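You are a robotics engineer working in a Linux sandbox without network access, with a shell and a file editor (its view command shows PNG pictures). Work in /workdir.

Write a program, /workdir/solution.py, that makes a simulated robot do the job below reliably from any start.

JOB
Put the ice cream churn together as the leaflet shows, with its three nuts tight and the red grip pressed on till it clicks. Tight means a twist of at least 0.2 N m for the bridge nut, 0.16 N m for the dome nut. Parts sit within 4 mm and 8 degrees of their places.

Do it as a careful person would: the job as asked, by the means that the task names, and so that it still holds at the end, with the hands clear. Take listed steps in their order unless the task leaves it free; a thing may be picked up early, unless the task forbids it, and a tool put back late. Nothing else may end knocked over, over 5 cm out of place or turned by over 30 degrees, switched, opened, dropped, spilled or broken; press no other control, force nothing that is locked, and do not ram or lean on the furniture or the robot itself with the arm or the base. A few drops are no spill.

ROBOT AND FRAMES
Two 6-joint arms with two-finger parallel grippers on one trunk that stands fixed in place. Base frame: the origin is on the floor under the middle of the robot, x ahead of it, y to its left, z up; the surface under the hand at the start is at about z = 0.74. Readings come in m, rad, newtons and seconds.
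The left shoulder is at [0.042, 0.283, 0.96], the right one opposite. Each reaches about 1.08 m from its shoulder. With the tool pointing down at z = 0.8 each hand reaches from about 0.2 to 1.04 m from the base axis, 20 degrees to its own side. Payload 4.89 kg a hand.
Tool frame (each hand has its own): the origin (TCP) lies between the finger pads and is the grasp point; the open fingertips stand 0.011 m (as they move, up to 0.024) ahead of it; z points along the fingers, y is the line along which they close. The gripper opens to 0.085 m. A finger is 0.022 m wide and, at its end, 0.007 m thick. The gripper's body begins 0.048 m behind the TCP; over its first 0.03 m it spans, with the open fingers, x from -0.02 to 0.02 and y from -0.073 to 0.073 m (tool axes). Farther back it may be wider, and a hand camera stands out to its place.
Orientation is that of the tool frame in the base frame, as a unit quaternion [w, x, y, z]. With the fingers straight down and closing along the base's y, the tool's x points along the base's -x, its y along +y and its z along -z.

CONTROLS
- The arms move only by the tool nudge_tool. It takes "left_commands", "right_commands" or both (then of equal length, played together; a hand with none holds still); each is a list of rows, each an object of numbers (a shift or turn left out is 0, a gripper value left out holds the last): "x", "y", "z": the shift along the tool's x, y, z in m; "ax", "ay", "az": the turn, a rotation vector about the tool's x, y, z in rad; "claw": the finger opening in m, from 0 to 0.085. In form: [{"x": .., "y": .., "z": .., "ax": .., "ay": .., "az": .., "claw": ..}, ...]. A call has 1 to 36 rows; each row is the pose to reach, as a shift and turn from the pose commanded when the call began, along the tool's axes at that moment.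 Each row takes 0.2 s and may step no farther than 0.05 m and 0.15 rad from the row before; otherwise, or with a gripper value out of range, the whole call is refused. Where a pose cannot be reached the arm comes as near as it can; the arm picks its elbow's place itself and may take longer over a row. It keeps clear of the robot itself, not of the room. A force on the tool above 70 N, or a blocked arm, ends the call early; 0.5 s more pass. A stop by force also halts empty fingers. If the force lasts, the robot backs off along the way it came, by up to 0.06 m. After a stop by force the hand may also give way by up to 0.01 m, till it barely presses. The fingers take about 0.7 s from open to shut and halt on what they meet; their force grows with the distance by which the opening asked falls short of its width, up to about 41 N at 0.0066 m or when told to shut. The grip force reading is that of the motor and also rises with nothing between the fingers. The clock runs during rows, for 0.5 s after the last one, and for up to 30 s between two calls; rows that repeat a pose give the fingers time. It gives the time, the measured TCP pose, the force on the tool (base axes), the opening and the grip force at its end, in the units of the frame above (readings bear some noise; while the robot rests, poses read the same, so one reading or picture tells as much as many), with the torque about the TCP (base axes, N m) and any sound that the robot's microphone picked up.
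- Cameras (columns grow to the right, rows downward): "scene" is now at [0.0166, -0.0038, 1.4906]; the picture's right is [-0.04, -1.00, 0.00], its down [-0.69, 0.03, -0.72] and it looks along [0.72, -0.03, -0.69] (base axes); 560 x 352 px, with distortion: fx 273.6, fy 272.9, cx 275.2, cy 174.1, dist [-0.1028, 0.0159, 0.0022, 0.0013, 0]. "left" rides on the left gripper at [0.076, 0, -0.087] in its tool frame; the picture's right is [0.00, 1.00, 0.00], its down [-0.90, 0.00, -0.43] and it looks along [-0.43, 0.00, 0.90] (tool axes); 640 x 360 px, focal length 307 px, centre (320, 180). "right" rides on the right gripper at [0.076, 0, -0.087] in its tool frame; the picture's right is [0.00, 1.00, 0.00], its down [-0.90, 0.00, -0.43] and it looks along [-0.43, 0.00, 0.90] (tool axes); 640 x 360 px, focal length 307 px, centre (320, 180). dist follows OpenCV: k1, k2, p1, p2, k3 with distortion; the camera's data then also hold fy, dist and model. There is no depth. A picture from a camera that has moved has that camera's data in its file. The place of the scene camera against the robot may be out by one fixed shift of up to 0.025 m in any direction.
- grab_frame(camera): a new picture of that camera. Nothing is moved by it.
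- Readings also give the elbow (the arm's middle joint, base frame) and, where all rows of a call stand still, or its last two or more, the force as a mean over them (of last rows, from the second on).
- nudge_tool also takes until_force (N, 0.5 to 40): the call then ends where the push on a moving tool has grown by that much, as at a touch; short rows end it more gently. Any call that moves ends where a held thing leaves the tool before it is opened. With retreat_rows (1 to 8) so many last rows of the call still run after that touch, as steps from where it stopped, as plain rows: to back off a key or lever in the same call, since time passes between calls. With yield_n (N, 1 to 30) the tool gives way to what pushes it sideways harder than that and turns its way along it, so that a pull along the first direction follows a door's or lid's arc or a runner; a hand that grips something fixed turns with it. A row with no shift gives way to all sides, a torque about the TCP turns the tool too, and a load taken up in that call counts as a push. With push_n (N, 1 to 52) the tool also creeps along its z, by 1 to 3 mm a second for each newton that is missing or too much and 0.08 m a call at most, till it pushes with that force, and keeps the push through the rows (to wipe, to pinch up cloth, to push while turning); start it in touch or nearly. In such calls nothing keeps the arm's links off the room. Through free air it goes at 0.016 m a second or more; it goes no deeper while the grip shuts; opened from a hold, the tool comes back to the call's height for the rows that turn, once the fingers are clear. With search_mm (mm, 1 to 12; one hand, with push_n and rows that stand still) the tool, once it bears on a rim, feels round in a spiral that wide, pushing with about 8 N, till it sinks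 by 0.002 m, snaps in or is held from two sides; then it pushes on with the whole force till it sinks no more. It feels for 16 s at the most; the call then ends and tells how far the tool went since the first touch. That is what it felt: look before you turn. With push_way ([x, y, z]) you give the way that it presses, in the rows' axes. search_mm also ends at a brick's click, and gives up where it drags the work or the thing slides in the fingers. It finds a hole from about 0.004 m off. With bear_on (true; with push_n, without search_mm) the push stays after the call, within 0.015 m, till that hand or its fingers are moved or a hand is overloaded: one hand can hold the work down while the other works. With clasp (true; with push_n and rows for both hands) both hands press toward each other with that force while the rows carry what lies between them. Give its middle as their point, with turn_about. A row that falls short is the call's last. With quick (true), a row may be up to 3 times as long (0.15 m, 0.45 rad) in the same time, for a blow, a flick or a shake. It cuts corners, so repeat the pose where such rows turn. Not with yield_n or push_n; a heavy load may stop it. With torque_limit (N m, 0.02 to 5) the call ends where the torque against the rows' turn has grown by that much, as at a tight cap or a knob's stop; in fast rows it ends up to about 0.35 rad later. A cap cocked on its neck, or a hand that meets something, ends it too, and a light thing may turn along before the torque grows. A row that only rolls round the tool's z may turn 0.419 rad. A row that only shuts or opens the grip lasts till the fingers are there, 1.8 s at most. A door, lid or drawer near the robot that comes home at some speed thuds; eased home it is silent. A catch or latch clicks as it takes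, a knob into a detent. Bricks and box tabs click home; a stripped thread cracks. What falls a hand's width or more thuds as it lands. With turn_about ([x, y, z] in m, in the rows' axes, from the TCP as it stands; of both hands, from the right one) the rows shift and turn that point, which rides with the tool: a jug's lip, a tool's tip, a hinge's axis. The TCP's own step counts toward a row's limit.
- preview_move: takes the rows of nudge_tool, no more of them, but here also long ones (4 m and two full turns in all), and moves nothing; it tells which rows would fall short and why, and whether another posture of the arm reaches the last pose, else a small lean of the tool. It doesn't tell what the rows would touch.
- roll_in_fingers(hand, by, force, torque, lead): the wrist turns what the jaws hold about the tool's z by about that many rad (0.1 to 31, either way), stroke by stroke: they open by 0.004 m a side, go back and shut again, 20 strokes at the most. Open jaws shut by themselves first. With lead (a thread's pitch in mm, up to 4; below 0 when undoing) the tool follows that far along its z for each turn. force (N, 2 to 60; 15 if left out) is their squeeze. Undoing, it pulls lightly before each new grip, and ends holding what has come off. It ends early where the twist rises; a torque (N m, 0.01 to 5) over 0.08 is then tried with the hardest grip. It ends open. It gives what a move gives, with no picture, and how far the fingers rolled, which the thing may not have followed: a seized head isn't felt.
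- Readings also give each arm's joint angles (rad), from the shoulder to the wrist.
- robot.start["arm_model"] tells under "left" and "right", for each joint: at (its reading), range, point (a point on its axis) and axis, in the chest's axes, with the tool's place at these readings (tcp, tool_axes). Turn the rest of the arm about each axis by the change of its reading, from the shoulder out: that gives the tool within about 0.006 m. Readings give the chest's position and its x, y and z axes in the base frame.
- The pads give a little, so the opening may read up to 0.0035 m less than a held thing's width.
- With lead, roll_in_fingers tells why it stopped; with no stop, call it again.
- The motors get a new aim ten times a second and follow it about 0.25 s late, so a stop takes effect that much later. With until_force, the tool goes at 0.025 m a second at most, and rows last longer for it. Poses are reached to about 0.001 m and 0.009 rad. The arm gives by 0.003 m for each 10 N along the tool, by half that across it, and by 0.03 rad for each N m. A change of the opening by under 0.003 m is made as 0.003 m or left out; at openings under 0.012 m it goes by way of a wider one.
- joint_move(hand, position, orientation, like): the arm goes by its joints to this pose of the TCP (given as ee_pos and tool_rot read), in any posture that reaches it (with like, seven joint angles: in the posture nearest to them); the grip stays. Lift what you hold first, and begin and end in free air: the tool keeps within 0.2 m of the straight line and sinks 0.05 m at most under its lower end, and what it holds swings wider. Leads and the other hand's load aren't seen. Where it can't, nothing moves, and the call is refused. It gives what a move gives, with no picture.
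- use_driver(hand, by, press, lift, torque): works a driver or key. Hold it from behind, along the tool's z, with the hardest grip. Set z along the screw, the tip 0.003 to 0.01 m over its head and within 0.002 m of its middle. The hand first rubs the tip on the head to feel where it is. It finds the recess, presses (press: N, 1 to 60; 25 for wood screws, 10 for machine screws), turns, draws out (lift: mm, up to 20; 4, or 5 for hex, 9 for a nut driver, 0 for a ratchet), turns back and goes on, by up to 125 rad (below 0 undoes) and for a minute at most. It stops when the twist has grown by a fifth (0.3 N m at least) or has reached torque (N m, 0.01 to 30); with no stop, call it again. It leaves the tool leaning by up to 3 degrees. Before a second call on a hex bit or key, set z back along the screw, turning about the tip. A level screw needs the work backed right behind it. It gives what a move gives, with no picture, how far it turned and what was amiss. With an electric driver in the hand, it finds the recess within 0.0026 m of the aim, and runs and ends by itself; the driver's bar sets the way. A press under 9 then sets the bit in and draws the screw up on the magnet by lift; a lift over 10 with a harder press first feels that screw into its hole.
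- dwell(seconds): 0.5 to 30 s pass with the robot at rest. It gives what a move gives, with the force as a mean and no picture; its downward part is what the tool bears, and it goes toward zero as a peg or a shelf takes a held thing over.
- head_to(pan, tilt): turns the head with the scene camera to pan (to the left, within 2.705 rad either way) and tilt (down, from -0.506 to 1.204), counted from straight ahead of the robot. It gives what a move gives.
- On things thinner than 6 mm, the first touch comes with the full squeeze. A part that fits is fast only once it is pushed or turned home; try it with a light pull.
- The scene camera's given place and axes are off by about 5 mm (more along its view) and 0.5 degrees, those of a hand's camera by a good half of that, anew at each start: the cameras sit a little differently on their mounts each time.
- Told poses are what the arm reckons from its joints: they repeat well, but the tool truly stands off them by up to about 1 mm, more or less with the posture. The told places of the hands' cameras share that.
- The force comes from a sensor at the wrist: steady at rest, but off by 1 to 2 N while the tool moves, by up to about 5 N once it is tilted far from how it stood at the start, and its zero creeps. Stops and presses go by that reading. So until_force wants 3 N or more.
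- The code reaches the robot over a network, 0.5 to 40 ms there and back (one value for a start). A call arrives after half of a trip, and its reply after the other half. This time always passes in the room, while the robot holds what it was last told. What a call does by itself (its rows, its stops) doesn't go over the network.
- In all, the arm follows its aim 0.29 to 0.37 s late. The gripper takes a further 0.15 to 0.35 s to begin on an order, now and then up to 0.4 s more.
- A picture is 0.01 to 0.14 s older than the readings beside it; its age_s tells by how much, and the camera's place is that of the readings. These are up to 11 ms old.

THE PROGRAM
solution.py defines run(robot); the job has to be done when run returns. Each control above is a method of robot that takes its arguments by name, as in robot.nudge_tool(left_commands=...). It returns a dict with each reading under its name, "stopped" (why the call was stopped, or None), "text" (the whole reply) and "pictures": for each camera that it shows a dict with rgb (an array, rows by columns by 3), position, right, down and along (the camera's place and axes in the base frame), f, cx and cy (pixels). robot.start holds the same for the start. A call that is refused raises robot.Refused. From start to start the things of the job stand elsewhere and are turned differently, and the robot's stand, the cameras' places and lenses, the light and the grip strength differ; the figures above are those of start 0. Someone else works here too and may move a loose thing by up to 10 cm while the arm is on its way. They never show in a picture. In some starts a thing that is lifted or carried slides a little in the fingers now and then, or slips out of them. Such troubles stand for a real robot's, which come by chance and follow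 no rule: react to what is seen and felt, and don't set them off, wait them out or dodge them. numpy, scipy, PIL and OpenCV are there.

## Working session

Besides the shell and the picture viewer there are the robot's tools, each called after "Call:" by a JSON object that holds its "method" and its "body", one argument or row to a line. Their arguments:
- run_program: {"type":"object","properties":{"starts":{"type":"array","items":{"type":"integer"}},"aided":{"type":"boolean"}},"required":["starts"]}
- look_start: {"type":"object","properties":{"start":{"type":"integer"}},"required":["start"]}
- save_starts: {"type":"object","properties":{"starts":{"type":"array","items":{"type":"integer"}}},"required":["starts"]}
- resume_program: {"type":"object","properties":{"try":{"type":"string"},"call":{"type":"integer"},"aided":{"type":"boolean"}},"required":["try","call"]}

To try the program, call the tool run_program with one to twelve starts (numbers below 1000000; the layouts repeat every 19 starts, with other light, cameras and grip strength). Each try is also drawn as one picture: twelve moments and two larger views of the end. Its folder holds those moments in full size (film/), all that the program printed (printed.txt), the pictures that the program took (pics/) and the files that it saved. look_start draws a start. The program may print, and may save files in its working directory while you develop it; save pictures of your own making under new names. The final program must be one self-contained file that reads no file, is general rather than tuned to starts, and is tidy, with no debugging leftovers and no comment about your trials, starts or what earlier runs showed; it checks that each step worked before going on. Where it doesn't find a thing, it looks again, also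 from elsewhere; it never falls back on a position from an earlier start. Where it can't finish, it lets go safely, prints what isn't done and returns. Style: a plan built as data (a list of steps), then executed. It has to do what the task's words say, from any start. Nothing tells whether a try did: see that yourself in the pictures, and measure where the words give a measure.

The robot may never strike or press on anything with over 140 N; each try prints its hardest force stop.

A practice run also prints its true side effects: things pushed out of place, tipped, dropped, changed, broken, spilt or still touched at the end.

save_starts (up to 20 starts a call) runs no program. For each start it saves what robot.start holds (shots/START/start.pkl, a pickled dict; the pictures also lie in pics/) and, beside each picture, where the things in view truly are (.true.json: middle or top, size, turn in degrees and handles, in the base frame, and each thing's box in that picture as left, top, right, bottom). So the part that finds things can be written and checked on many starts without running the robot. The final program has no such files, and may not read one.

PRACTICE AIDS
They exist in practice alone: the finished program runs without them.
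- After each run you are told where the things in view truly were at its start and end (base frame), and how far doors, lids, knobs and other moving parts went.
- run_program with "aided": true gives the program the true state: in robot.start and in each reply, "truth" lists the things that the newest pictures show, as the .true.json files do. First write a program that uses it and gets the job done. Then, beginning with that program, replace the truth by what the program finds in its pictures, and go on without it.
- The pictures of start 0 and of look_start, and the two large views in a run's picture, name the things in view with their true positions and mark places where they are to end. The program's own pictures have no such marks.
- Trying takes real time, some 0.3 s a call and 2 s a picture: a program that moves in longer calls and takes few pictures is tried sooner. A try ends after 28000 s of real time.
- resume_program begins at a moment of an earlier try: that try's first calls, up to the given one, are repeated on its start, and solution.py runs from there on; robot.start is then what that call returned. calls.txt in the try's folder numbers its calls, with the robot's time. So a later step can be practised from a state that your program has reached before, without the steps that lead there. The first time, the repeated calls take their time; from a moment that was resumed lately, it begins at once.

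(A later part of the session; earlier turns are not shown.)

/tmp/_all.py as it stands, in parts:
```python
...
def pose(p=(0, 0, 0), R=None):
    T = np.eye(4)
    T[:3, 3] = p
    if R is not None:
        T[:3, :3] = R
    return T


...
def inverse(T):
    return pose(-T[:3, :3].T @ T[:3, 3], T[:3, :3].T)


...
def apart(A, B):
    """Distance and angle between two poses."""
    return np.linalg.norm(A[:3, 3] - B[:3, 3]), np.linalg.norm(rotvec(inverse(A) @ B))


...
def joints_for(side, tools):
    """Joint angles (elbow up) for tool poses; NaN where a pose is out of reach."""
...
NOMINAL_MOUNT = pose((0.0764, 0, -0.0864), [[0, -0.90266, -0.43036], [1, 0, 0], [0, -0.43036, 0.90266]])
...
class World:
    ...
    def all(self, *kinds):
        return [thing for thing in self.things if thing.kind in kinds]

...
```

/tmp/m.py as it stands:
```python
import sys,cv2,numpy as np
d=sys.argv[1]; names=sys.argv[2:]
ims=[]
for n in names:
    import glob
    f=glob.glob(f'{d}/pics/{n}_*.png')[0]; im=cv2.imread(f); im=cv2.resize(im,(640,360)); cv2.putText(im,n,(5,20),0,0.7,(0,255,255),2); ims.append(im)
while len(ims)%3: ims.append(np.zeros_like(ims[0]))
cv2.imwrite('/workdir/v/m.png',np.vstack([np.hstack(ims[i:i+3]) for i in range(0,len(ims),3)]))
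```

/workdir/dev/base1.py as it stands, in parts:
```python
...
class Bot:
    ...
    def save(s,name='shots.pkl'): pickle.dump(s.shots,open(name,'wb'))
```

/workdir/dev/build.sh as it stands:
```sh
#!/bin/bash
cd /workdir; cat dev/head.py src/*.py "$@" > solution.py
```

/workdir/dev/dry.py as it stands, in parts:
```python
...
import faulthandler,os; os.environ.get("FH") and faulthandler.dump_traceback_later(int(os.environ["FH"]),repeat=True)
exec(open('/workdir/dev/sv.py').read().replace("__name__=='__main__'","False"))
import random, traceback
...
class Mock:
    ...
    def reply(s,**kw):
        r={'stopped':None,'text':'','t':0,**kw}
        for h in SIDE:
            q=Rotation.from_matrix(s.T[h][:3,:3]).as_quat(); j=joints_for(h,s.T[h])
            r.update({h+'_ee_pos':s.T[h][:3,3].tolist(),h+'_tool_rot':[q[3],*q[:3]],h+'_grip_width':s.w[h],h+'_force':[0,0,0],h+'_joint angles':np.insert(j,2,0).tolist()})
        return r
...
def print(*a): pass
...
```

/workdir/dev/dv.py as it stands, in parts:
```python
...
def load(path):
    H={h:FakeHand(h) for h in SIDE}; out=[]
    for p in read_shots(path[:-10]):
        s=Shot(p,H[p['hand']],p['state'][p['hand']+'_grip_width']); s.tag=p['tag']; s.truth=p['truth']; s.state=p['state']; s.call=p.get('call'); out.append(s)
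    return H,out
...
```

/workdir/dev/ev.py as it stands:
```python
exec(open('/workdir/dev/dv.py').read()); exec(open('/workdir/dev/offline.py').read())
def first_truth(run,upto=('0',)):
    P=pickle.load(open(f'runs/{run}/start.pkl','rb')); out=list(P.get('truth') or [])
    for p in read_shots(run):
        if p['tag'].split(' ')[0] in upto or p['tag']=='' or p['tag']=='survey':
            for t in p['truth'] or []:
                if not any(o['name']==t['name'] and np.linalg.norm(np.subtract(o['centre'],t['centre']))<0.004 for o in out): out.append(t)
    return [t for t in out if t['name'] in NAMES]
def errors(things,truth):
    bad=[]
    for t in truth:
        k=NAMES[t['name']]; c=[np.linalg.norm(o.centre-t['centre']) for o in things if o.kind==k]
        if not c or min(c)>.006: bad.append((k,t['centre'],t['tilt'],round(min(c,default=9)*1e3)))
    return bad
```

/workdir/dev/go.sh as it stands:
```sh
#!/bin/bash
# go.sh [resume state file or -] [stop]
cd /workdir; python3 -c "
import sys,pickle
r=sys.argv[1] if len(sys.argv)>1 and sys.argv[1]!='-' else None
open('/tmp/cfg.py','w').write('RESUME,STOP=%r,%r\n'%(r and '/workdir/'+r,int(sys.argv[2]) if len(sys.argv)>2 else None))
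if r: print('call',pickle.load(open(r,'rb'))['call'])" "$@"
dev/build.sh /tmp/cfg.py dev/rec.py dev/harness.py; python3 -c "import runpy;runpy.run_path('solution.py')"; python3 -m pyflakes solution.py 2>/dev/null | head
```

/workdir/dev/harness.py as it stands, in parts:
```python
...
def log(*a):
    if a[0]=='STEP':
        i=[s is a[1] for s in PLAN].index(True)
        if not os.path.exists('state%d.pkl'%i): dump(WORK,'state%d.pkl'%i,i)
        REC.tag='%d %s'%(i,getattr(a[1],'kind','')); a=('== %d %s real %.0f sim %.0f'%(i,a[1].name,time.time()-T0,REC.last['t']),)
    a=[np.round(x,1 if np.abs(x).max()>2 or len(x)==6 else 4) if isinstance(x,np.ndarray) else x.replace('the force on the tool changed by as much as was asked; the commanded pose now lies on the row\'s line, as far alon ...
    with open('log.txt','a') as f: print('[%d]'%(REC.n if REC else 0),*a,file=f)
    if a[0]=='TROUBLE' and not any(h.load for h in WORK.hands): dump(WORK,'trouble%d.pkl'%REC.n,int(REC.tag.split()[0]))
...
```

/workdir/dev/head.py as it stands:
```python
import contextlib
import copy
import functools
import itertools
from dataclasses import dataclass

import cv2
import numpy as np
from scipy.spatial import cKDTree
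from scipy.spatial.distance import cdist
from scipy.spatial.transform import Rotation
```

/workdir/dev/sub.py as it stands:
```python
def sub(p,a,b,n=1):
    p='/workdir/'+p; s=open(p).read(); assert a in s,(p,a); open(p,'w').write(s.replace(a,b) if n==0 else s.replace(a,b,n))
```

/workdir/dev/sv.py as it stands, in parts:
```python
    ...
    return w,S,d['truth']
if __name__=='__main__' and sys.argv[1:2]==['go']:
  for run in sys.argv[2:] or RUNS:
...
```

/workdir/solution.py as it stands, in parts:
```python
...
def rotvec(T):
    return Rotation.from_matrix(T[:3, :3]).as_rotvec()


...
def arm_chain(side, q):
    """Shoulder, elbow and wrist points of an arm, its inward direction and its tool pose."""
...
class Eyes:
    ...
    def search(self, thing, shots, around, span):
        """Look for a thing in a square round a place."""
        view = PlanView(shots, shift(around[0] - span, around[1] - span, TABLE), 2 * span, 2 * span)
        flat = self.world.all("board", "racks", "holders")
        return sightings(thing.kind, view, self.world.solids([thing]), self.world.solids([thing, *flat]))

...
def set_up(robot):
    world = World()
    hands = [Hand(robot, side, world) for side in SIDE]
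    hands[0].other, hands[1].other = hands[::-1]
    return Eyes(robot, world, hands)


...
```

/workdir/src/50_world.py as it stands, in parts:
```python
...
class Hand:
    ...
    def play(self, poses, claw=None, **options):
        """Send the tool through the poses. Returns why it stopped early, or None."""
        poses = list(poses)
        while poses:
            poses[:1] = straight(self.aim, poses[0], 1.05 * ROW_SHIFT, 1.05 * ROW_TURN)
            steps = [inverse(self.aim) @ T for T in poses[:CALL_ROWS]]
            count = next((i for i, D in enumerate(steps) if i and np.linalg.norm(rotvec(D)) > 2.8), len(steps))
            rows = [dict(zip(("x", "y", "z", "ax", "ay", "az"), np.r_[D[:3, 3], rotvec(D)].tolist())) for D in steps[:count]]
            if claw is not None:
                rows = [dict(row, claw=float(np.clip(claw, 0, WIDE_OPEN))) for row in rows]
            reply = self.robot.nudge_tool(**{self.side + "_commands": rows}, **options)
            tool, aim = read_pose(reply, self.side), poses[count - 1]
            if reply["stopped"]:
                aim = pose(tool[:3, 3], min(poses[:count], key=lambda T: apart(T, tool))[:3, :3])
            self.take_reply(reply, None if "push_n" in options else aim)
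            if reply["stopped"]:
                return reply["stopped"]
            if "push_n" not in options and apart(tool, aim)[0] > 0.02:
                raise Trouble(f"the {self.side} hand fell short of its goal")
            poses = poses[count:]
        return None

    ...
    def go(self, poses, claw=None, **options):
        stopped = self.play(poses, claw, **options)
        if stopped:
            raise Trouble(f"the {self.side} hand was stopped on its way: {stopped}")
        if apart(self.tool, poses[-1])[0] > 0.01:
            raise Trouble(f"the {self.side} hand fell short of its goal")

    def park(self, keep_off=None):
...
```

View /workdir/runs/021_start139/film.png

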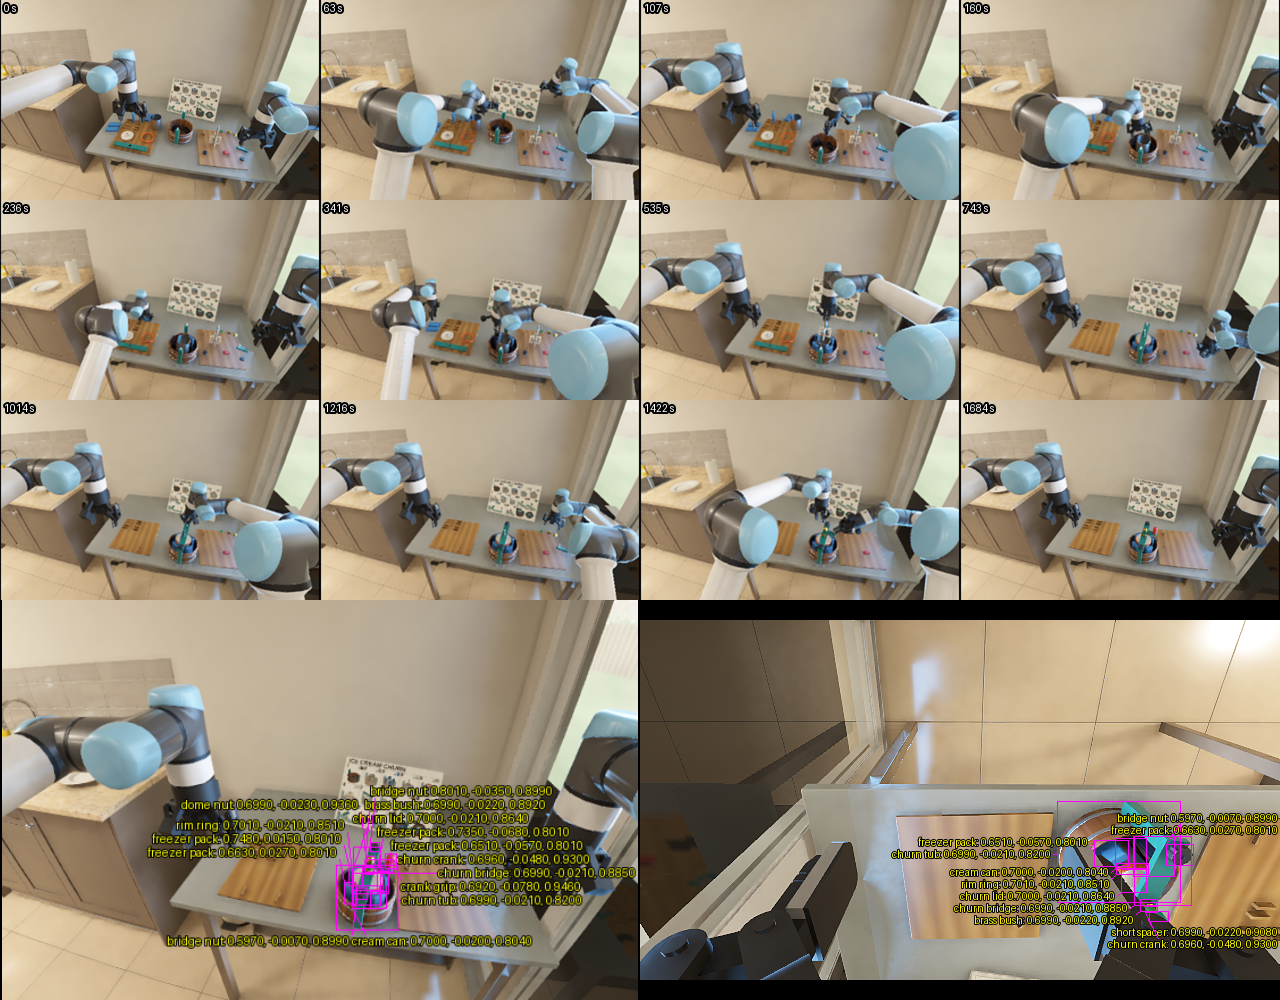

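```bash
cd /workdir; python3 /tmp/m.py runs/021_start139 122 124 126 138 144 174 176 180 187 189 192 199; for n in 126 138 180 192; do cat runs/021_start139/pics/${n}_left.json; echo; done; cat src/30_arm.py | sed -n 1,127p
```

```text
{"position": [0.8573, 0.3037, 0.8735], "right": [0.1834, 0.9831, 0.0046], "down": [0.7454, -0.1421, 0.6514], "along": [0.641, -0.116, -0.7587], "f": 307.4, "cx": 320.0, "cy": 180.0, "age_s": 0.095}
{"position": [0.6805, 0.2067, 0.9538], "right": [-0.8654, 0.5009, -0.0084], "down": [0.3326, 0.5621, -0.7572], "along": [-0.3746, -0.6582, -0.6531], "f": 307.4, "cx": 320.0, "cy": 180.0, "age_s": 0.116}
{"position": [0.8805, 0.6055, 0.9007], "right": [0.9662, 0.1548, -0.2059], "down": [0.23, -0.8786, 0.4186], "along": [-0.1161, -0.4518, -0.8845], "f": 307.4, "cx": 320.0, "cy": 180.0, "age_s": 0.122}
{"position": [0.8034, 0.4044, 0.8764], "right": [-0.9549, -0.2084, -0.2114], "down": [-0.2962, 0.7163, 0.6318], "along": [0.0198, 0.6659, -0.7458], "f": 307.4, "cx": 320.0, "cy": 180.0, "age_s": 0.12}
# ----------------------------------------------------------------------------- the robot's own body

SIDE = {"left": 1, "right": -1}
UPPER_ARM, FOREARM, WRIST_SIDE, WRIST_OUT, HAND_LENGTH = 0.425, 0.392, 0.134, 0.1, 0.242
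JOINT_LOW = np.array([-2.9, -1.6, 0.25, -1.1, 0.22, -3.0])
JOINT_HIGH = np.array([2.9, 1.9, 2.75, 4.7, 2.9, 3.0])
WIDE_OPEN = 0.085


def shoulder(side):
    return np.array([0.06, 0.42 * SIDE[side], 0.96])


def joints_for(side, tools):
    """Joint angles (elbow up) for tool poses; NaN where a pose is out of reach."""
    s, tools = SIDE[side], np.asarray(tools)
    x, z = tools[..., :3, 0], tools[..., :3, 2]
    c = tools[..., :3, 3] - HAND_LENGTH * z - shoulder(side)
    with np.errstate(invalid="ignore"):
        pan = np.arctan2(c[..., 1], c[..., 0]) + s * np.arcsin(WRIST_SIDE / np.hypot(c[..., 0], c[..., 1]))
        out = np.stack([np.cos(pan), np.sin(pan), 0 * pan], -1)
        across = np.cross(Z, out)
        link = unit(np.cross(z, across))
        w = c - WRIST_OUT * link
        r, h = (w * out).sum(-1), w[..., 2]
        elbow = np.arccos((r * r + h * h - UPPER_ARM ** 2 - FOREARM ** 2) / (2 * UPPER_ARM * FOREARM))
        lift = np.arctan2(r, h) - np.arctan2(FOREARM * np.sin(elbow), UPPER_ARM + FOREARM * np.cos(elbow))
        pitch = lift + elbow - np.arctan2(-link[..., 2], (link * out).sum(-1))
        yaw = np.arccos(np.clip(-s * (z * across).sum(-1), -1, 1))
        roll = -s * np.arctan2((np.cross(x, link) * z).sum(-1), -(x * link).sum(-1))
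        q = np.stack([-s * pan, lift, elbow, wrap(pitch - 1.8) + 1.8, yaw, roll], -1)
        within = ((q >= JOINT_LOW) & (q <= JOINT_HIGH)).all(-1)
    return np.where(within[..., None], q, np.nan)


def arm_chain(side, q):
    """Shoulder, elbow and wrist points of an arm, its inward direction and its tool pose."""
    s, out = SIDE[side], level(-SIDE[side] * q[0])
    inward = -s * np.cross(Z, out)
    elbow = shoulder(side) + UPPER_ARM * (np.sin(q[1]) * out + np.cos(q[1]) * Z)
    wrist1 = elbow + FOREARM * (np.sin(q[1] + q[2]) * out + np.cos(q[1] + q[2]) * Z)
    wrist2 = wrist1 + WRIST_SIDE * inward
    pitch = q[1] + q[2] - q[3]
    link = np.cos(pitch) * out - np.sin(pitch) * Z
    wrist3 = wrist2 + WRIST_OUT * link
    z = np.cos(q[4]) * inward - np.sin(q[4]) * (np.cos(pitch) * Z + np.sin(pitch) * out)
    tool = frame(wrist3 + HAND_LENGTH * z, z, -link) @ turn(Z, -s * q[5])
    return [shoulder(side), elbow, wrist1, wrist2, wrist3], inward, tool


def reachable(side, tools):
    return np.isfinite(joints_for(side, tools)).all(-1)


def tip_ahead(opening):
    """How far the fingertips stand ahead of the tool's origin: they swing forward as they shut."""
    swing = 0.0376 - (WIDE_OPEN - opening) / 2
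    return np.sqrt(0.0571 ** 2 - swing ** 2) - 0.0322


def beads(start, end, radius, step):
    count = max(2, int(np.ceil(np.linalg.norm(np.subtract(end, start)) / step - 1e-6)) + 1)
    return np.column_stack([np.linspace(start, end, count), np.full(count, radius)])


def lattice(xs, ys, zs, radius):
    return np.array([(x, y, z, radius) for x in xs for y in ys for z in zs], float)


def finger_joints(opening):
    """Pad face and tip, and the (y, z) of a finger's two lower pivots and its outer knuckle, in mm."""
    face, tip = opening / 2 / MM, tip_ahead(opening) / MM
    swing = np.radians(30 - 37 * opening / WIDE_OPEN)
    knuckle = (30.6 + 31 * np.cos(swing), -83 + 38 * np.sin(swing))
    return face, tip, (face + 7.5, tip - 46.5), (face + 25, tip - 51), knuckle


@functools.cache
def gripper_balls(opening_mm):
    """Balls (x, y, z, radius) that cover the gripper, with a little room round all but the fingers."""
    face, tip, inner, outer, knuckle = finger_joints(opening_mm * MM)
    finger = [lattice(np.linspace(-10, 10, 5), (face + 1, face + 6), tip - np.array([1, 5, 10, 17, 24, 31, 37]), 1),
              lattice((-6, 0, 6), [face + 11], tip - np.array([8, 14, 21, 28, 35]), 2)]
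    for x in (-8, 8):
        finger += [beads((x, *inner), (x, *outer), 7.5, 9), beads((x, *outer), (x, *knuckle), 9, 10)]
    finger += [beads((x, *inner), (x, 12.7, -79), 7.5, 9) for x in (-12, 0, 12)]
    finger = np.vstack(finger)
    body = [lattice((-9, 0, 9), (-15, -5, 5, 15), [-56], 8), lattice([0], (-24, 0, 24), [-82], 24),
            lattice((-24, 0, 24), (-16, 16), [-118], 19), beads((0, 0, -140), (0, 0, -200), 44, 20),
            lattice([-45], (-8, 8), (-94, -112), 17), lattice([81], (-4, 4), [-100], 22), lattice([55], [0], [-115], 14)]
    return np.vstack([finger, finger * (1, -1, 1, 1)] + body) * MM


@functools.cache
def finger_shape(opening_mm):
    """The fingers as far as they show in the hand's own camera; only the pads' edges are looked for."""
    face, tip, inner, outer, knuckle = finger_joints(opening_mm * MM)
    corner = circle(3, corners=12)[:4]
    outline = [(-11, tip - 37.5), (11, tip - 37.5), *(corner + (8, tip - 3)), *(corner[::-1] * (-1, 1) + (-8, tip - 3))]
    pads, links = [], []
    for at in (np.eye(4), turn(Z, np.pi)):
        pads += [Block(outline, face + a, face + b, at=at @ turn(X, np.pi / 2)) for a, b in ((0, 1.5), (1.5, 6.6))]
        links.append(Block(rectangle(13, 6, 0, face + 10), tip - 45, tip - 5, at=at))
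        for a, b, width in ((inner, outer, 28), (outer, knuckle, 28), (inner, (12.7, -79), 39)):
            start, run = np.array([0, *a]), np.array([0, *b]) - (0, *a)
            links.append(Block(rectangle(width, 13), -6, np.linalg.norm(run) + 6, at=at @ frame(start * MM, run, X)))
    return Shape(pads, links)


def arm_balls(side, q):
    """Balls that cover an arm from its shoulder to its flange, with room to spare."""
    (base, elbow, wrist1, wrist2, wrist3), inward, tool = arm_chain(side, q)
    link, z = unit(wrist3 - wrist2), tool[:3, 2]
    return np.vstack([beads(base + 0.14 * inward, elbow + 0.14 * inward, 0.055, 0.06),
                      beads(elbow, elbow + 0.14 * inward, 0.07, 0.07), beads(elbow, wrist1, 0.052, 0.05),
                      beads(wrist1, wrist2, 0.06, 0.045), beads(wrist2 - 0.03 * link, wrist3, 0.058, 0.04),
                      beads(wrist3 - 0.03 * z, wrist3 + 0.02 * z, 0.056, 0.03)])


def placed(T, balls):
    return np.column_stack([carry(T, balls[:, :3]), balls[:, 3]])


def gap_between(balls, others):
    return float((cdist(balls[:, :3], others[:, :3]) - balls[:, 3:] - others[:, 3]).min())
```

View /workdir/v/m.png

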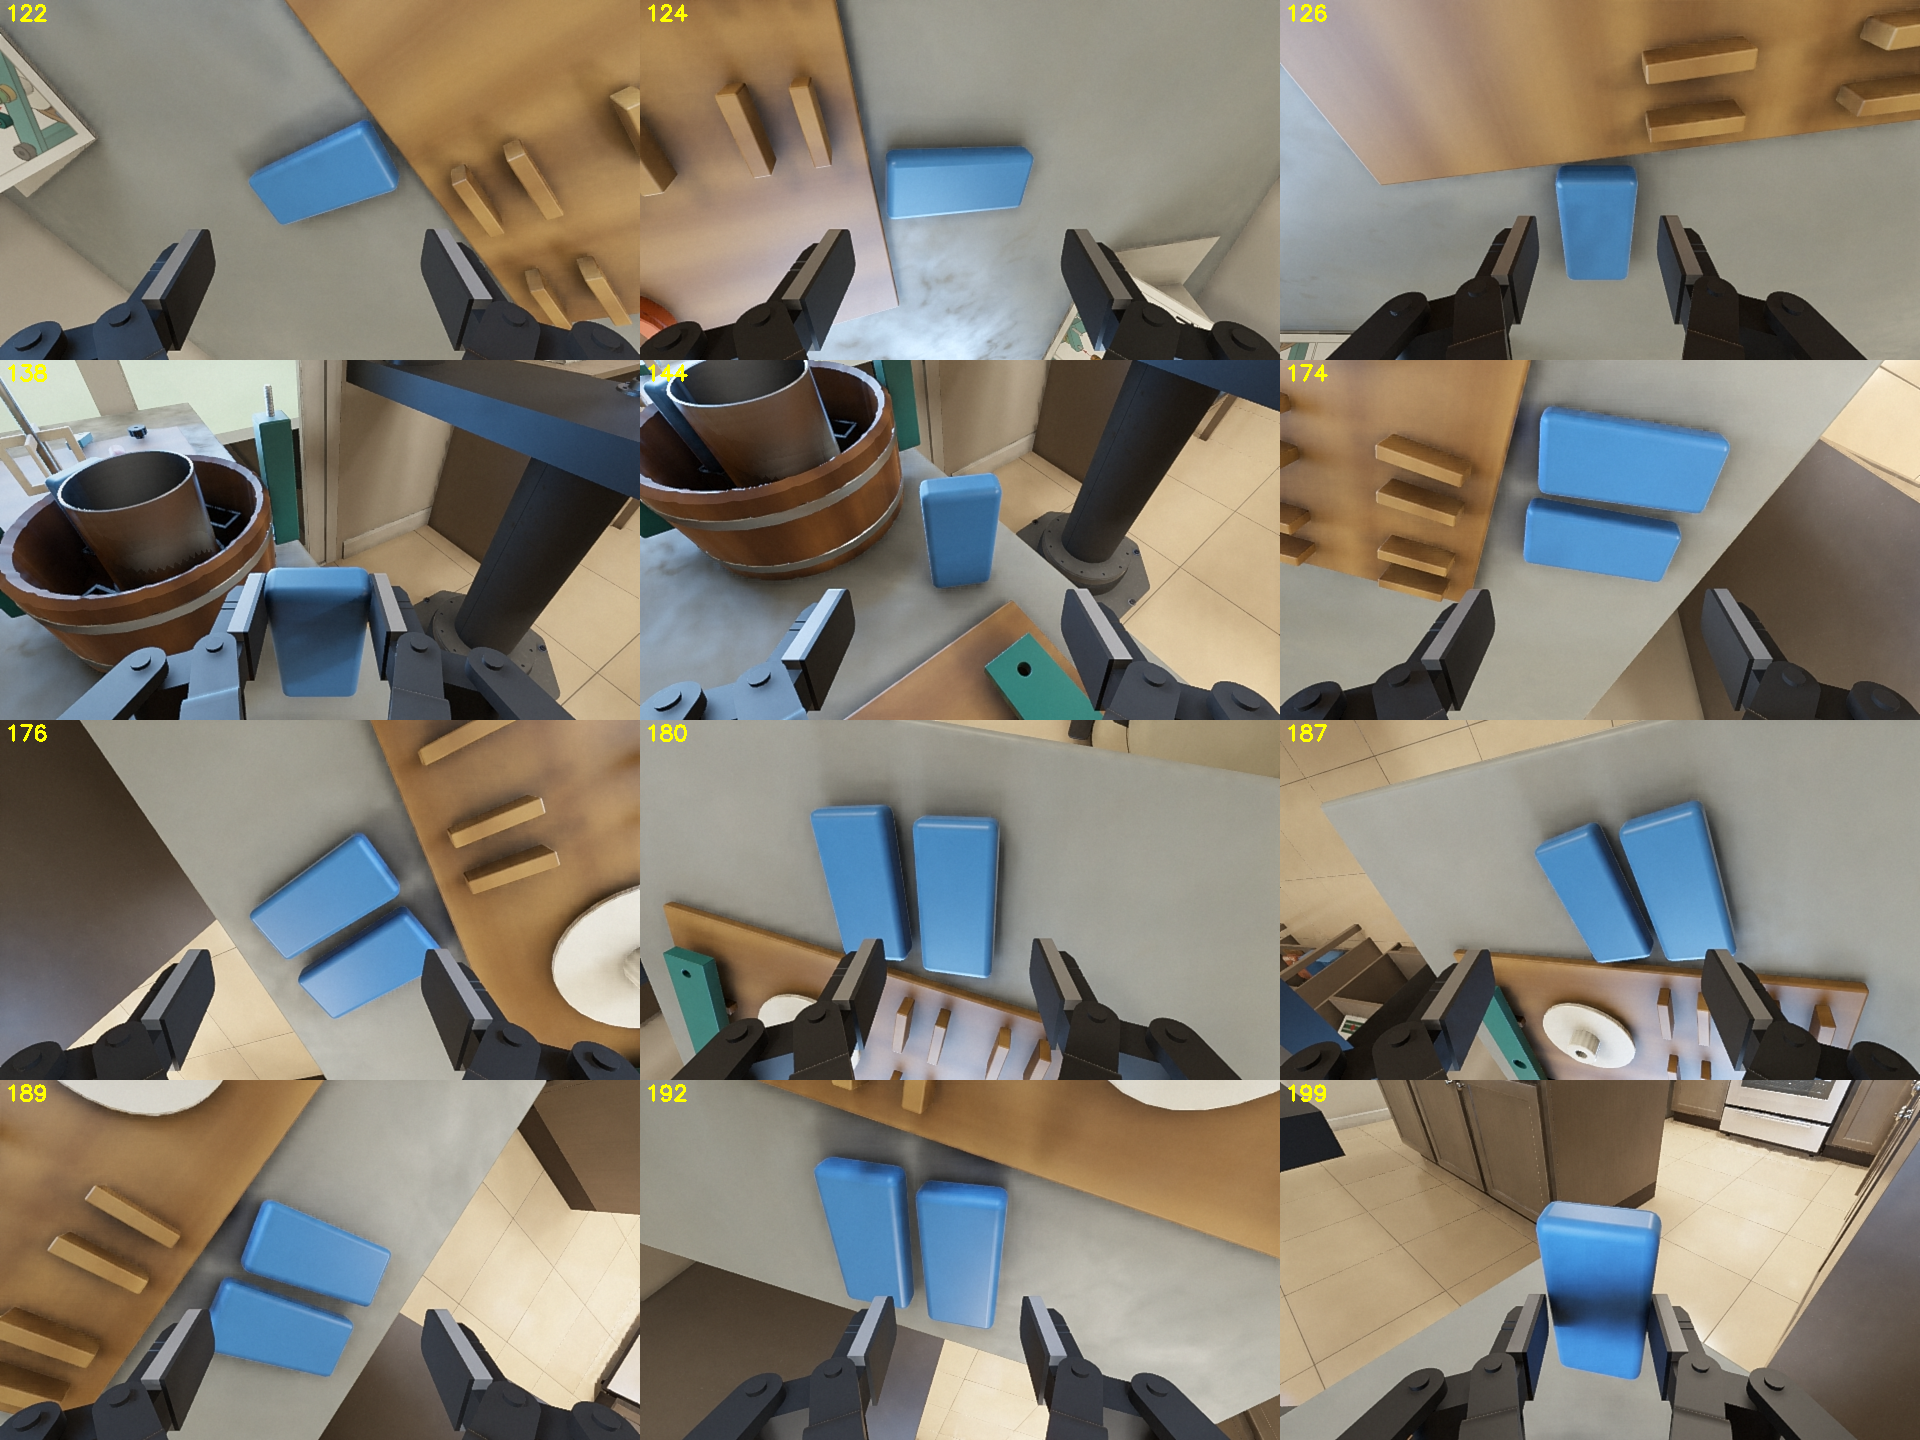

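```bash
cd /workdir; cat dev/rec.py; python3 - <<'EOF'
exec(open('/workdir/dev/sub.py').read())
sub('src/50_world.py','''            if "push_n" not in options and apart(tool, aim)[0] > 0.02:
''','''            if "push_n" not in options and apart(tool, aim)[0] > 0.02:
                log("SHORT", reply["text"][:900], self.joints, joints_for(self.side, aim), [np.round(joints_for(self.side, T), 2).tolist() for T in poses[:count]])
''')
sub('src/50_world.py','''        if apart(self.tool, poses[-1])[0] > 0.01:
''','''        if apart(self.tool, poses[-1])[0] > 0.01:
            log("SHORT2", self.reply["text"][:900], self.joints, joints_for(self.side, poses[-1]))
''')
EOF
dev/go.sh - 7
```

```text
import pickle, time
class Rec:
    """dev wrapper: records pictures"""
    def __init__(s,robot):
        s.r=robot; s.start=robot.start; s.Refused=robot.Refused; s.shots=[]; s.last=robot.start; s.tag=''; s.truth={}; s.n=0; s.note=None; s.times={}
        s.see(robot.start)
    def see(s,r):
        s.now=r.get('truth') or []
        for t in s.now:
            if t['name'] not in('freezer pack','bridge nut'): s.truth[t['name']]=t
    def __getattr__(s,name):
        f=getattr(s.r,name)
        def call(**kw):
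            t=time.time(); r=f(**kw); c=s.times.setdefault(name,[0,0]); c[0]+=1; c[1]+=time.time()-t; s.n+=(name!='preview_move')
            if name=='grab_frame':
                p=dict(r['pictures'][kw['camera']]); s.see(r)
                p.update(hand=kw['camera'],tag=s.tag,truth=r.get('truth'),call=s.n,note=s.note,state={k:v for k,v in s.last.items() if k not in('pictures','truth','text')})
                pickle.dump(p,open('shots.seq','ab'))
            elif name!='preview_move':
                s.last=r
                odd=[l for l in r['text'].split('\n') if l.strip() and not l.startswith(('left_','right_','chest','head','t:','fingers rolled','strokes','stopped')) and 'changed by as much as was asked' not in l and 'joints allow' not in l]
                if odd: log('TEXT',name,' | '.join(odd)[:400],list(extras(r)))
            return r
        return call
NAMES={'churn tub':'tub','cream can':'can','freezer pack':'pack','churn dasher':'dasher','rim ring':'ring','churn lid':'lid','churn bridge':'bridge','brass bush':'bush','short spacer':'spacer','churn crank':'crank','bridge nut':'nut','dome nut':'dome','crank grip':'grip'}
def read_shots(run):
    import os
    d=run if '/' in run else '/workdir/runs/'+run
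    if os.path.exists(d+'/shots.pkl'): return pickle.load(open(d+'/shots.pkl','rb'))
    out=[]
    with open(d+'/shots.seq','rb') as f:
        while f.peek(1): out.append(pickle.load(f))
    return out
```

Call:
{"method": "run_program", "body": {
  "starts": [139],
  "aided": true
}}

```text
start 139: the program ran to its end; ended at 406 s after 196 calls; force stops 0; side effects: none; picture: runs/022_start139/film.png
truly, at the start (base frame, m): churn tub middle [0.852, 0.006, 0.82], turned -9.0 degrees; cream can middle [0.894, 0.192, 0.798], turned 22.0 degrees; freezer pack middle [0.803, 0.521, 0.749], turned 12.0 degrees; freezer pack middle [1.003, 0.277, 0.749], turned 79.0 degrees; freezer pack middle [0.859, 0.527, 0.749], turned -171.0 degrees; freezer pack middle [0.932, 0.385, 0.795], turned -166.0 degrees; churn dasher middle [0.79, -0.23, 0.836], turned -89.0 degrees; rim ring middle [0.767, 0.227, 0.754], turned -92.0 degrees; churn lid middle [0.758, 0.375, 0.76], turned -92.0 degrees; churn bridge middle [0.663, 0.319, 0.761], turned -92.0 degrees; brass bush middle [0.93, -0.362, 0.758], turned 91.0 degrees; short spacer middle [0.938, -0.308, 0.754], turned 106.0 degrees; churn crank middle [0.782, -0.421, 0.763], turned 84.0 degrees; bridge nut middle [0.705, -0.166, 0.757], turned 41.0 degrees; bridge nut middle [0.693, -0.393, 0.757], turned 134.0 degrees; dome nut middle [0.913, -0.404, 0.758], turned 179.0 degrees
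truly, at the end (base frame, m): churn tub middle [0.698, -0.023, 0.82], turned -7.0 degrees; cream can middle [0.699, -0.022, 0.804], turned 9.0 degrees; freezer pack middle [0.652, -0.06, 0.801], turned -52.0 degrees; freezer pack middle [1.003, 0.277, 0.749], turned 79.0 degrees; freezer pack middle [0.662, 0.025, 0.801], turned 39.0 degrees; freezer pack middle [0.735, -0.07, 0.801], turned -142.0 degrees; churn dasher middle [0.79, -0.23, 0.836], turned -89.0 degrees; rim ring middle [0.767, 0.227, 0.754], turned -92.0 degrees; churn lid middle [0.758, 0.375, 0.76], turned -92.0 degrees; churn bridge middle [0.663, 0.319, 0.761], turned -92.0 degrees; brass bush middle [0.93, -0.362, 0.758], turned 91.0 degrees; short spacer middle [0.938, -0.308, 0.754], turned 106.0 degrees; churn crank middle [0.782, -0.421, 0.763], turned 84.0 degrees; bridge nut middle [0.705, -0.166, 0.757], turned 41.0 degrees; bridge nut middle [0.693, -0.393, 0.757], turned 134.0 degrees; dome nut middle [0.913, -0.404, 0.758], turned 179.0 degrees
Trouble in trying to put freezer pack 2 into a pocket: the left hand fell short of its goal
done 417
```

```bash
cd /workdir; grep -n -B14 -A10 "SHORT" runs/022_start139/log.txt | cut -c1-1800 | head -90
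```

```text
48-[97] confirm pack 0.64 [-0.1  0.2 -0.1  4.   0.1  5.4]
49-[97] == 5 put freezer pack 2 into a pocket real 220 sim 209
50-[101] locate pack 0.65 0.66 [0.8042 0.5209 0.7488] 90 0.7399
51-[105] locate pack 0.71 0.73 [0.86   0.5263 0.7489] 90 0.74
52-[105] aside pack 0 [0.67 0.54 0.74]
53-[107] pregrasp pack 0.62 [-0.  -0.  -0.6 -5.5  6.   0.9]
54-[110] gripped None 45.6 46.0 [-0.1 -0.   0.5  3.3  3.9 -2.2] [ 0.3 -0.5  2.6]
55-[113] hold pack 0.76 [ 0.2 -0.5 -0.9  1.5 -1.4 -4.3] firm 0.76 old 0.4
56-[115] set down [-0.1 -0.2  0.2 -2.4 -5.6 -1.6] [ 0.  -2.7 -1.8]
57-[121] locate pack 0.55 0.72 [0.8034 0.5207 0.7454] 90 0.7365
58-[121] move left 1.4 [15, 75]
59-[123] pregrasp pack 0.63 [ 1.1 -0.1  2.7  1.  -6.5  2.3]
60-[126] gripped None 44.1 44.0 [-0.1 -0.1  0.3  0.1  3.2  4.7] [-0.7 -0.6  0.5]
61-[129] TEXT nudge_tool left hand out of reach, approached as far as the arm can: row 26 (row 26: the arm would meet the robot's body; short by 0.02 m and 0.105 rad) ['t']
62:[129] SHORT t: 276.3
63-left_ee_pos: [0.6714, 0.041, 0.9693]
64-left_tool_rot: [0.387, -0.093, 0.848, 0.349]
65-left_force: [-2.6, -1.0, 0.5]
66-left_wrist_torque: [-0.05, -0.05, -0.15]
67-left_grip_width: 0.0441
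68-left_grasp_force: 38.9
69-left_joint angles: [0.668, 0.703, 0.0, 1.449, 2.265, 2.663, 0.819]
70-left_elbow: [0.272, 0.244, 1.2838]
71-left hand out of reach, approached as far as the arm can: row 26 (row 26: the arm would meet the robot's body; short by 0.02 m and 0.105 rad)
72-right_ee_pos: [0.4302, -0.2994, 1.3198]
```

```bash
cd /workdir; sed -n 73,100p runs/022_start139/log.txt | cut -c1-1500; grep -h "robot's body\|would meet" runs/0*/log.txt | cut -c1-220 | sort | uniq -c | sort -rn | head -20; grep -n "^def strain" -A16 src/80_grasp.py
```

```text
right_tool_rot: [0.0, 0.002, 1.0, -0.002]
right_force: [0.2, 0.1, -0.4]
right_wrist_torque: [0.0, 0.04, -0.02]
right_grip_width: 0.0852
right_grasp_force: 0.0
right_joint angles: [-0.035, -0.19, 0.0, 1.271, 1.08, 1.574, -0.031]
right_elbow: [-0.0199, -0.4099, 1.377]
left joints allow a turn about the tool's z of: [3.84, -2.269]
chest position: [0.0001, 0.0001, 0.9602]
chest axes: [[1.0, -0.0001, 0.0], [0 [0.7 0.7 1.4 2.3 2.7 0.8] [0.8 0.9 1.3 2.5 2.9 1.3] [[-0.17, 0.82, 1.25, 2.06, 1.83, -1.52], [-0.17, 0.79, 1.23, 2.01, 1.83, -1.52], [-0.17, 0.76, 1.21, 1.95, 1.83, -1.52], [-0.17, 0.73, 1.17, 1.9, 1.83, -1.52], [-0.17, 0.71, 1.14, 1.84, 1.83, -1.52], [-0.17, 0.69, 1.09, 1.78, 1.83, -1.52], [-0.17, 0.69, 1.09, 1.78, 1.83, -1.52], [-0.13, 0.67, 1.15, 1.82, 1.88, -1.4], [-0.08, 0.64, 1.2, 1.85, 1.92, -1.27], [-0.04, 0.63, 1.24, 1.89, 1.97, -1.15], [0.01, 0.61, 1.28, 1.92, 2.01, -1.02], [0.06, 0.6, 1.32, 1.95, 2.06, -0.89], [0.1, 0.59, 1.35, 1.99, 2.11, -0.76], [0.15, 0.58, 1.38, 2.01, 2.15, -0.63], [0.2, 0.58, 1.4, 2.04, 2.2, -0.5], [0.25, 0.58, 1.42, 2.07, 2.24, -0.37], [0.3, 0.58, 1.44, 2.09, 2.29, -0.24], [0.35, 0.59, 1.45, 2.12, 2.33, -0.11], [0.39, 0.59, 1.46, 2.14, 2.38, 0.02], [0.44, 0.61, 1.47, 2.16, 2.43, 0.15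], [0.49, 0.62, 1.47, 2.18, 2.47, 0.28], [0.53, 0.63, 1.47, 2.2, 2.52, 0.41], [0.57, 0.65, 1.47, 2.22, 2.56, 0.54], [0.62, 0.67, 1.46, 2.24, 2.61, 0.66], [0.66, 0.7, 1.45, 2.26, 2.65, 0.79], [0.7, 0.72, 1.44, 2.29, 2.7, 0.91], [0.74, 0.75, 1.42, 2.31, 2.74, 1.03], [0.77, 0.78, 1.4, 2.34, 2.79, 1.14], [0.81, 0.82, 1.37, 2.38, 2.83, 1.24], [0.84, 0.86, 1.34, 2.43, 2.88, 1.33], [0.84, 0.86, 1.34, 2.43, 2.88, 1.33], [0.84, 0.87, 1.34, 2.45, 2.88, 1.33], [0.84, 0.87, 1.34, 2.45, 2.88, 1.33]]
[129] TROUBLE the left hand fell short of its goal
[132] hold pack 0.8 [ 1.1 -0.6 -1.4  1.9  6.8 -9.3] firm 0.8 old 0.5
[134] set down [-0.  -0.2  0.1  0.9  4.8 -1. ] [ 0.3 -0.2 -0.5]
[136] == 5 put freezer pack 2 into a pocket real 305 sim 292
[140] locate pack 0.74 0.75 [0.6713 0.5401 0.7869] 0 0.7395
[140] move left 0.0 [15, 15]
[142] pregrasp pack 0.62 [-0.2  0.3 -0.1  5.4  1.3  0.9]
[145] gripped None 44.1 44.0 [ 0.1 -0.3 -0.3 -2.5 -1.8 -1.2] [ 0.2 -0.6 -0.2]
[151] hold pack 0.72 [ 1.2 -0.1 -0.5  1.8  2.7  1. ] firm 0.72 old 0.46
[151] seat tub 0.64 [ 0.8 -0.4 -0.3  0.2  0.9 -1.9] [ 0.6997 -0.0237  0.7398]
[154] peck row 33 (left): F 26.0 [ 0.2  0.1  0.   1.9 -0.7  2.7] [-0.4  0.  -0.1]
[155] hold pack 0.55 [ 0.1  0.1 -0.4 -1.1 -2.4 -0.3] firm 0.55 old 0.54
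[158] peck row 6 (left): F 25.8 [-0.2 -0.8  0.   1.  -2.5  2.6] [-0.4 -0.1  0.5]
[159] hold pack 0.54 [ 0.1  0.1 -0.4 -0.8 -2.3 -0.9] firm 0.54 old 0.53
[162] peck row 6 (left): F 26.1 [ 0.6 -0.1  0.  -6.8 -2.6 -5.8] [-0.4 -0.2  0.3]
[163] hold pack 0.55 [ 0.2  0.1 -0.4 -1.2 -2.4 -1. ] firm 0.55 old 0.53
[166] peck row 17 (left): F 0.3 [-0.7  0.9  0.   3.9 -1.7  4.2] [-0.6 -0.6  0.6]
[167] hold pack 0.54 [ 0.7  0.1 -0.2 -1.1  4.3 -1.1] firm 0.54 old 0.53
      1 left hand out of reach, approached as far as the arm can: row 26 (row 26: the arm would meet the robot's body; short by 0.02 m and 0.105 rad)
      1 [209] TEXT nudge_tool left hand out of reach, approached as far as the arm can: row 1 (row 1: the arm would meet the other arm; short by 0.028 m and 0.122 rad) ['t']
      1 [208] TEXT nudge_tool left hand out of reach, approached as far as the arm can: row 1 (row 1: the arm would meet the other arm; short by 0.026 m and 0.0 rad) ['t']
      1 [206] TEXT nudge_tool left hand out of reach, approached as far as the arm can: row 1 (row 1: the arm would meet the other arm; short by 0.026 m and 0.0 rad) ['t']
      1 [204] TEXT nudge_tool left hand out of reach, approached as far as the arm can: row 1 (row 1: the arm would meet the other arm; short by 0.026 m and 0.0 rad) ['t']
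      1 [202] TEXT nudge_tool left hand out of reach, approached as far as the arm can: row 4 (row 4: the arm would meet the other arm; short by 0.008 m and 0.0 rad) ['t']
      1 [183] TEXT nudge_tool left hand out of reach, approached as far as the arm can: row 1 (row 1: the arm would meet the other arm; short by 0.023 m and 0.0 rad) ['t']
      1 [181] TEXT nudge_tool left hand out of reach, approached as far as the arm can: row 1 (row 1: the arm would meet the other arm; short by 0.023 m and 0.0 rad) ['t']
      1 [179] TEXT nudge_tool left hand out of reach, approached as far as the arm can: row 1 (row 1: the arm would meet the other arm; short by 0.023 m and 0.0 rad) ['t']
      1 [177] TEXT nudge_tool left hand out of reach, approached as far as the arm can: row 9 (row 9: the arm would meet the other arm; short by 0.03 m and 0.0 rad) ['t']
      1 [165] TEXT nudge_tool left hand out of reach, approached as far as the arm can: row 24 (row 24: the arm would meet the other arm; short by 0.007 m and 0.017 rad) ['t']
      1 [154] TEXT nudge_tool left hand out of reach, approached as far as the arm can: row 27 (row 27: the arm would meet the other arm; short by 0.003 m and 0.017 rad) ['t']
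      1 [146] TEXT nudge_tool left hand out of reach, approached as far as the arm can: row 27 (row 27: the arm would meet the other arm; short by 0.03 m and 0.105 rad) ['t']
      1 [134] TEXT nudge_tool left hand out of reach, approached as far as the arm can: row 21 (row 21: the arm would meet the other arm; short by 0.016 m and 0.07 rad) ['t']
      1 [129] TEXT nudge_tool left hand out of reach, approached as far as the arm can: row 26 (row 26: the arm would meet the robot's body; short by 0.02 m and 0.105 rad) ['t']
      1 [115] TEXT nudge_tool left hand out of reach, approached as far as the arm can: row 25 (row 25: the arm would meet the robot's body; short by 0.011 m and 0.052 rad) ['t']
102:def strain(side, tools):
103-    """How awkward tool poses are for an arm: stretched, across the body, wrist bent far or tool far from upright."""
104-    q = joints_for(side, tools)
105-    cost = (2.5 * ramp(q[..., 2], 1.0, 0.3) + 25 * np.maximum(0, q[..., 0] - 0.6) + 0.2 * np.abs(q[..., 5])
106-            + 2 * ramp(np.abs(q[..., 4] - np.pi / 2), 0.8, 1.3) + 1.2 * np.arccos(np.clip(-tools[..., 2, 2], -1, 1)) ** 2
107-            + np.abs(tools[..., 2, 1]))
108-    usable = (q[..., 2] > 0.4) & (np.abs(q[..., 5]) < 2.85) & (q[..., 0] < 0.85) & (np.abs(tools[..., 2, 1]) < 0.75)
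109-    return np.where(usable, cost, np.inf)
110-
111-
112-@dataclass(frozen=True)
113-class Move:
114-    """A way to carry a part: the hand, the grasp and its spare width, and the part's poses at both ends."""
115-    hand: Hand
116-    grasp: Grasp
117-    spare: float
118-    start: np.ndarray
```

```bash
cd /workdir; export OMP_NUM_THREADS=1; f=$(grep -l "short by 0.011 m and 0.052" runs/0*/log.txt); echo $f; grep -B3 -A3 "short by 0.011 m and 0.052" $f | cut -c1-200; cat > /tmp/jq.py <<'EOF'
exec(open('/workdir/dev/sv.py').read().replace("__name__=='__main__'","False"))
import json
out=[]
for f in glob.glob('/workdir/runs/0[12][0-9]_*/pics/*_[lr]*.json'):
    p=json.load(open(f)); side='left' if 'left' in f[-12:] else 'right'
    T=pose(p['position'],Rotation.from_matrix(np.column_stack([p[k] for k in('right','down','along')])).as_matrix())@inverse(NOMINAL_MOUNT)
    out.append((side=='left',*joints_for(side,T)))
q=np.array(out); q=q[np.isfinite(q).all(1)]; np.save('/tmp/q.npy',q); print(len(q))
for k in (1,5):
    o=q[np.argsort(-q[:,k])]; _,i=np.unique(np.round(o,1),axis=0,return_index=True); print(np.round(o[np.sort(i)[:14]],2))
o=q[np.argsort(q[:,5])]; _,i=np.unique(np.round(o,1),axis=0,return_index=True); print(np.round(o[np.sort(i)[:8]],2))
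EOF
python3 /tmp/jq.py
```

```text
runs/018_start63/log.txt
[107] move left 1.4 [15, 75]
[109] pregrasp pack 0.62 [ 0.  -0.1 -0.4 -0.8  9.7 -1.4]
[112] gripped None 43.9 44.0 [ 0.3  0.3  0.3 -2.4 -3.4  1. ] [ 0.  -0.7 -0.4]
[115] TEXT nudge_tool left hand out of reach, approached as far as the arm can: row 25 (row 25: the arm would meet the robot's body; short by 0.011 m and 0.052 rad) ['t']
[115] TROUBLE the left hand fell short of its goal
[119] hold pack 0.59 [-1.2 -0.5 -0.2  2.  -9.4  3.7] firm 0.59 old 0.37
[121] set down row 11 (left): F [ 0.2  0.3 -0.6 -3.5 -0.7 -1.7] [-0.9  3.7  3.1]
2693
[[ 1.    0.86  0.9   1.35  2.33  2.63 -1.67]
 [ 1.    0.86  0.88  1.4   2.44  2.62 -1.76]
 [ 1.    0.86  0.89  1.36  2.34  2.62 -1.69]
 [ 1.    0.85  0.83  1.32  1.83  2.6  -1.19]
 [ 1.    0.84  1.13  0.82  1.64  2.6  -1.22]
 [ 1.    0.82  0.94  1.15  1.81  2.61 -1.26]
 [ 1.    0.81  0.92  1.27  2.25  2.62 -1.63]
 [ 1.    0.81  0.73  1.67  2.47  2.62 -1.64]
 [ 1.    0.81  0.94  1.36  2.48  2.62 -1.78]
 [ 1.    0.81  0.78  1.32  2.27  2.61 -1.76]
 [ 1.    0.8   0.9   1.36  2.43  2.62 -1.78]
 [ 1.    0.8   0.93  1.4   2.58  2.61 -1.86]
 [ 1.    0.8   0.76  1.38  2.39  2.6  -1.86]
 [ 1.    0.8   0.83  1.49  2.4   2.63 -1.66]]
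[[ 1.    0.86  0.9   1.35  2.33  2.63 -1.67]
 [ 1.    0.77  0.95  1.22  1.98  2.63 -1.35]
 [ 1.    0.8   0.83  1.49  2.4   2.63 -1.66]
 [ 1.    0.8   0.9   1.36  2.43  2.62 -1.78]
 [ 1.    0.86  0.89  1.36  2.34  2.62 -1.69]
 [ 1.    0.81  0.9   1.37  2.45  2.62 -1.79]
 [ 1.    0.81  0.92  1.27  2.25  2.62 -1.63]
 [ 1.    0.81  0.73  1.67  2.47  2.62 -1.64]
 [ 1.    0.86  0.88  1.4   2.44  2.62 -1.76]
 [ 1.    0.74  0.87  1.5   2.55  2.62 -1.77]
 [ 1.    0.82  0.94  1.15  1.81  2.61 -1.26]
 [ 1.    0.81  0.78  1.32  2.27  2.61 -1.76]
 [ 1.    0.8   0.93  1.4   2.58  2.61 -1.86]
 [ 1.    0.84  1.13  0.82  1.64  2.6  -1.22]]
[[ 1.   -0.21  0.56  2.14  3.25  0.63 -0.92]
 [ 0.   -0.04  0.59  1.44  1.77  0.64  2.47]
 [ 1.   -0.06  0.63  1.65  2.63  0.66  2.73]
 [ 1.   -0.1   0.88  1.28  1.03  0.67  0.35]
 [ 1.   -0.12  0.63  2.2   3.48  0.68 -0.79]
 [ 1.   -0.11  0.59  2.36  3.61  0.68 -0.79]
 [ 0.   -0.21  0.46  2.33  3.44  0.69 -0.79]
 [ 0.   -0.18  0.92  1.19  2.18  0.69  1.96]]
```

```bash
cd /workdir; cat > /tmp/probe.py <<'EOF'
def log(*a): pass
def run(robot):
    w=set_up(robot); h=[x for x in w.hands if x.side=='left'][0]; q0=h.joints; T0=h.tool
    shown=0
    for pitch in (0.0,1.0,1.8,2.5,3.4):
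      for way in (1,-1):
        res=[]
        for roll in np.arange(-3,3.01,0.5)*0.95:
            qa=np.array([-0.3,0.3,1.5,pitch,np.pi/2+way*0.6,roll])
            qs=[q0+(qa-q0)*s for s in np.arange(1,19)/18]+[qa+np.eye(6)[4]*way*0.045*k for k in range(1,18)]
            rows=[dict(zip(("x","y","z","ax","ay","az"),np.r_[D[:3,3],rotvec(D)].tolist())) for D in (inverse(T0)@arm_chain('left',q)[2] for q in qs)]
            try: t=robot.preview_move(left_commands=rows)['text']
            except robot.Refused as e: res.append('R'); t=str(e); shown<3 and print(t[:300]); shown+=1; continue
            import re
            m=re.search(r'row (\d+)',t)
            if m and shown<3: print(t[:500]); shown+=1
            res.append('  - ' if not m else ('%.2f'%qs[int(m[1])-1][4] if int(m[1])>18 else 'way ')+('' if 'body' in t else '?'))
        print(pitch,way,' '.join(res))
EOF
dev/build.sh /tmp/probe.py; tail -3 solution.py | cut -c1-80
```

```text
            if m and shown<3: print(t[:500]); shown+=1
            res.append('  - ' if not m else ('%.2f'%qs[int(m[1])-1][4] if int(m[
        print(pitch,way,' '.join(res))
```

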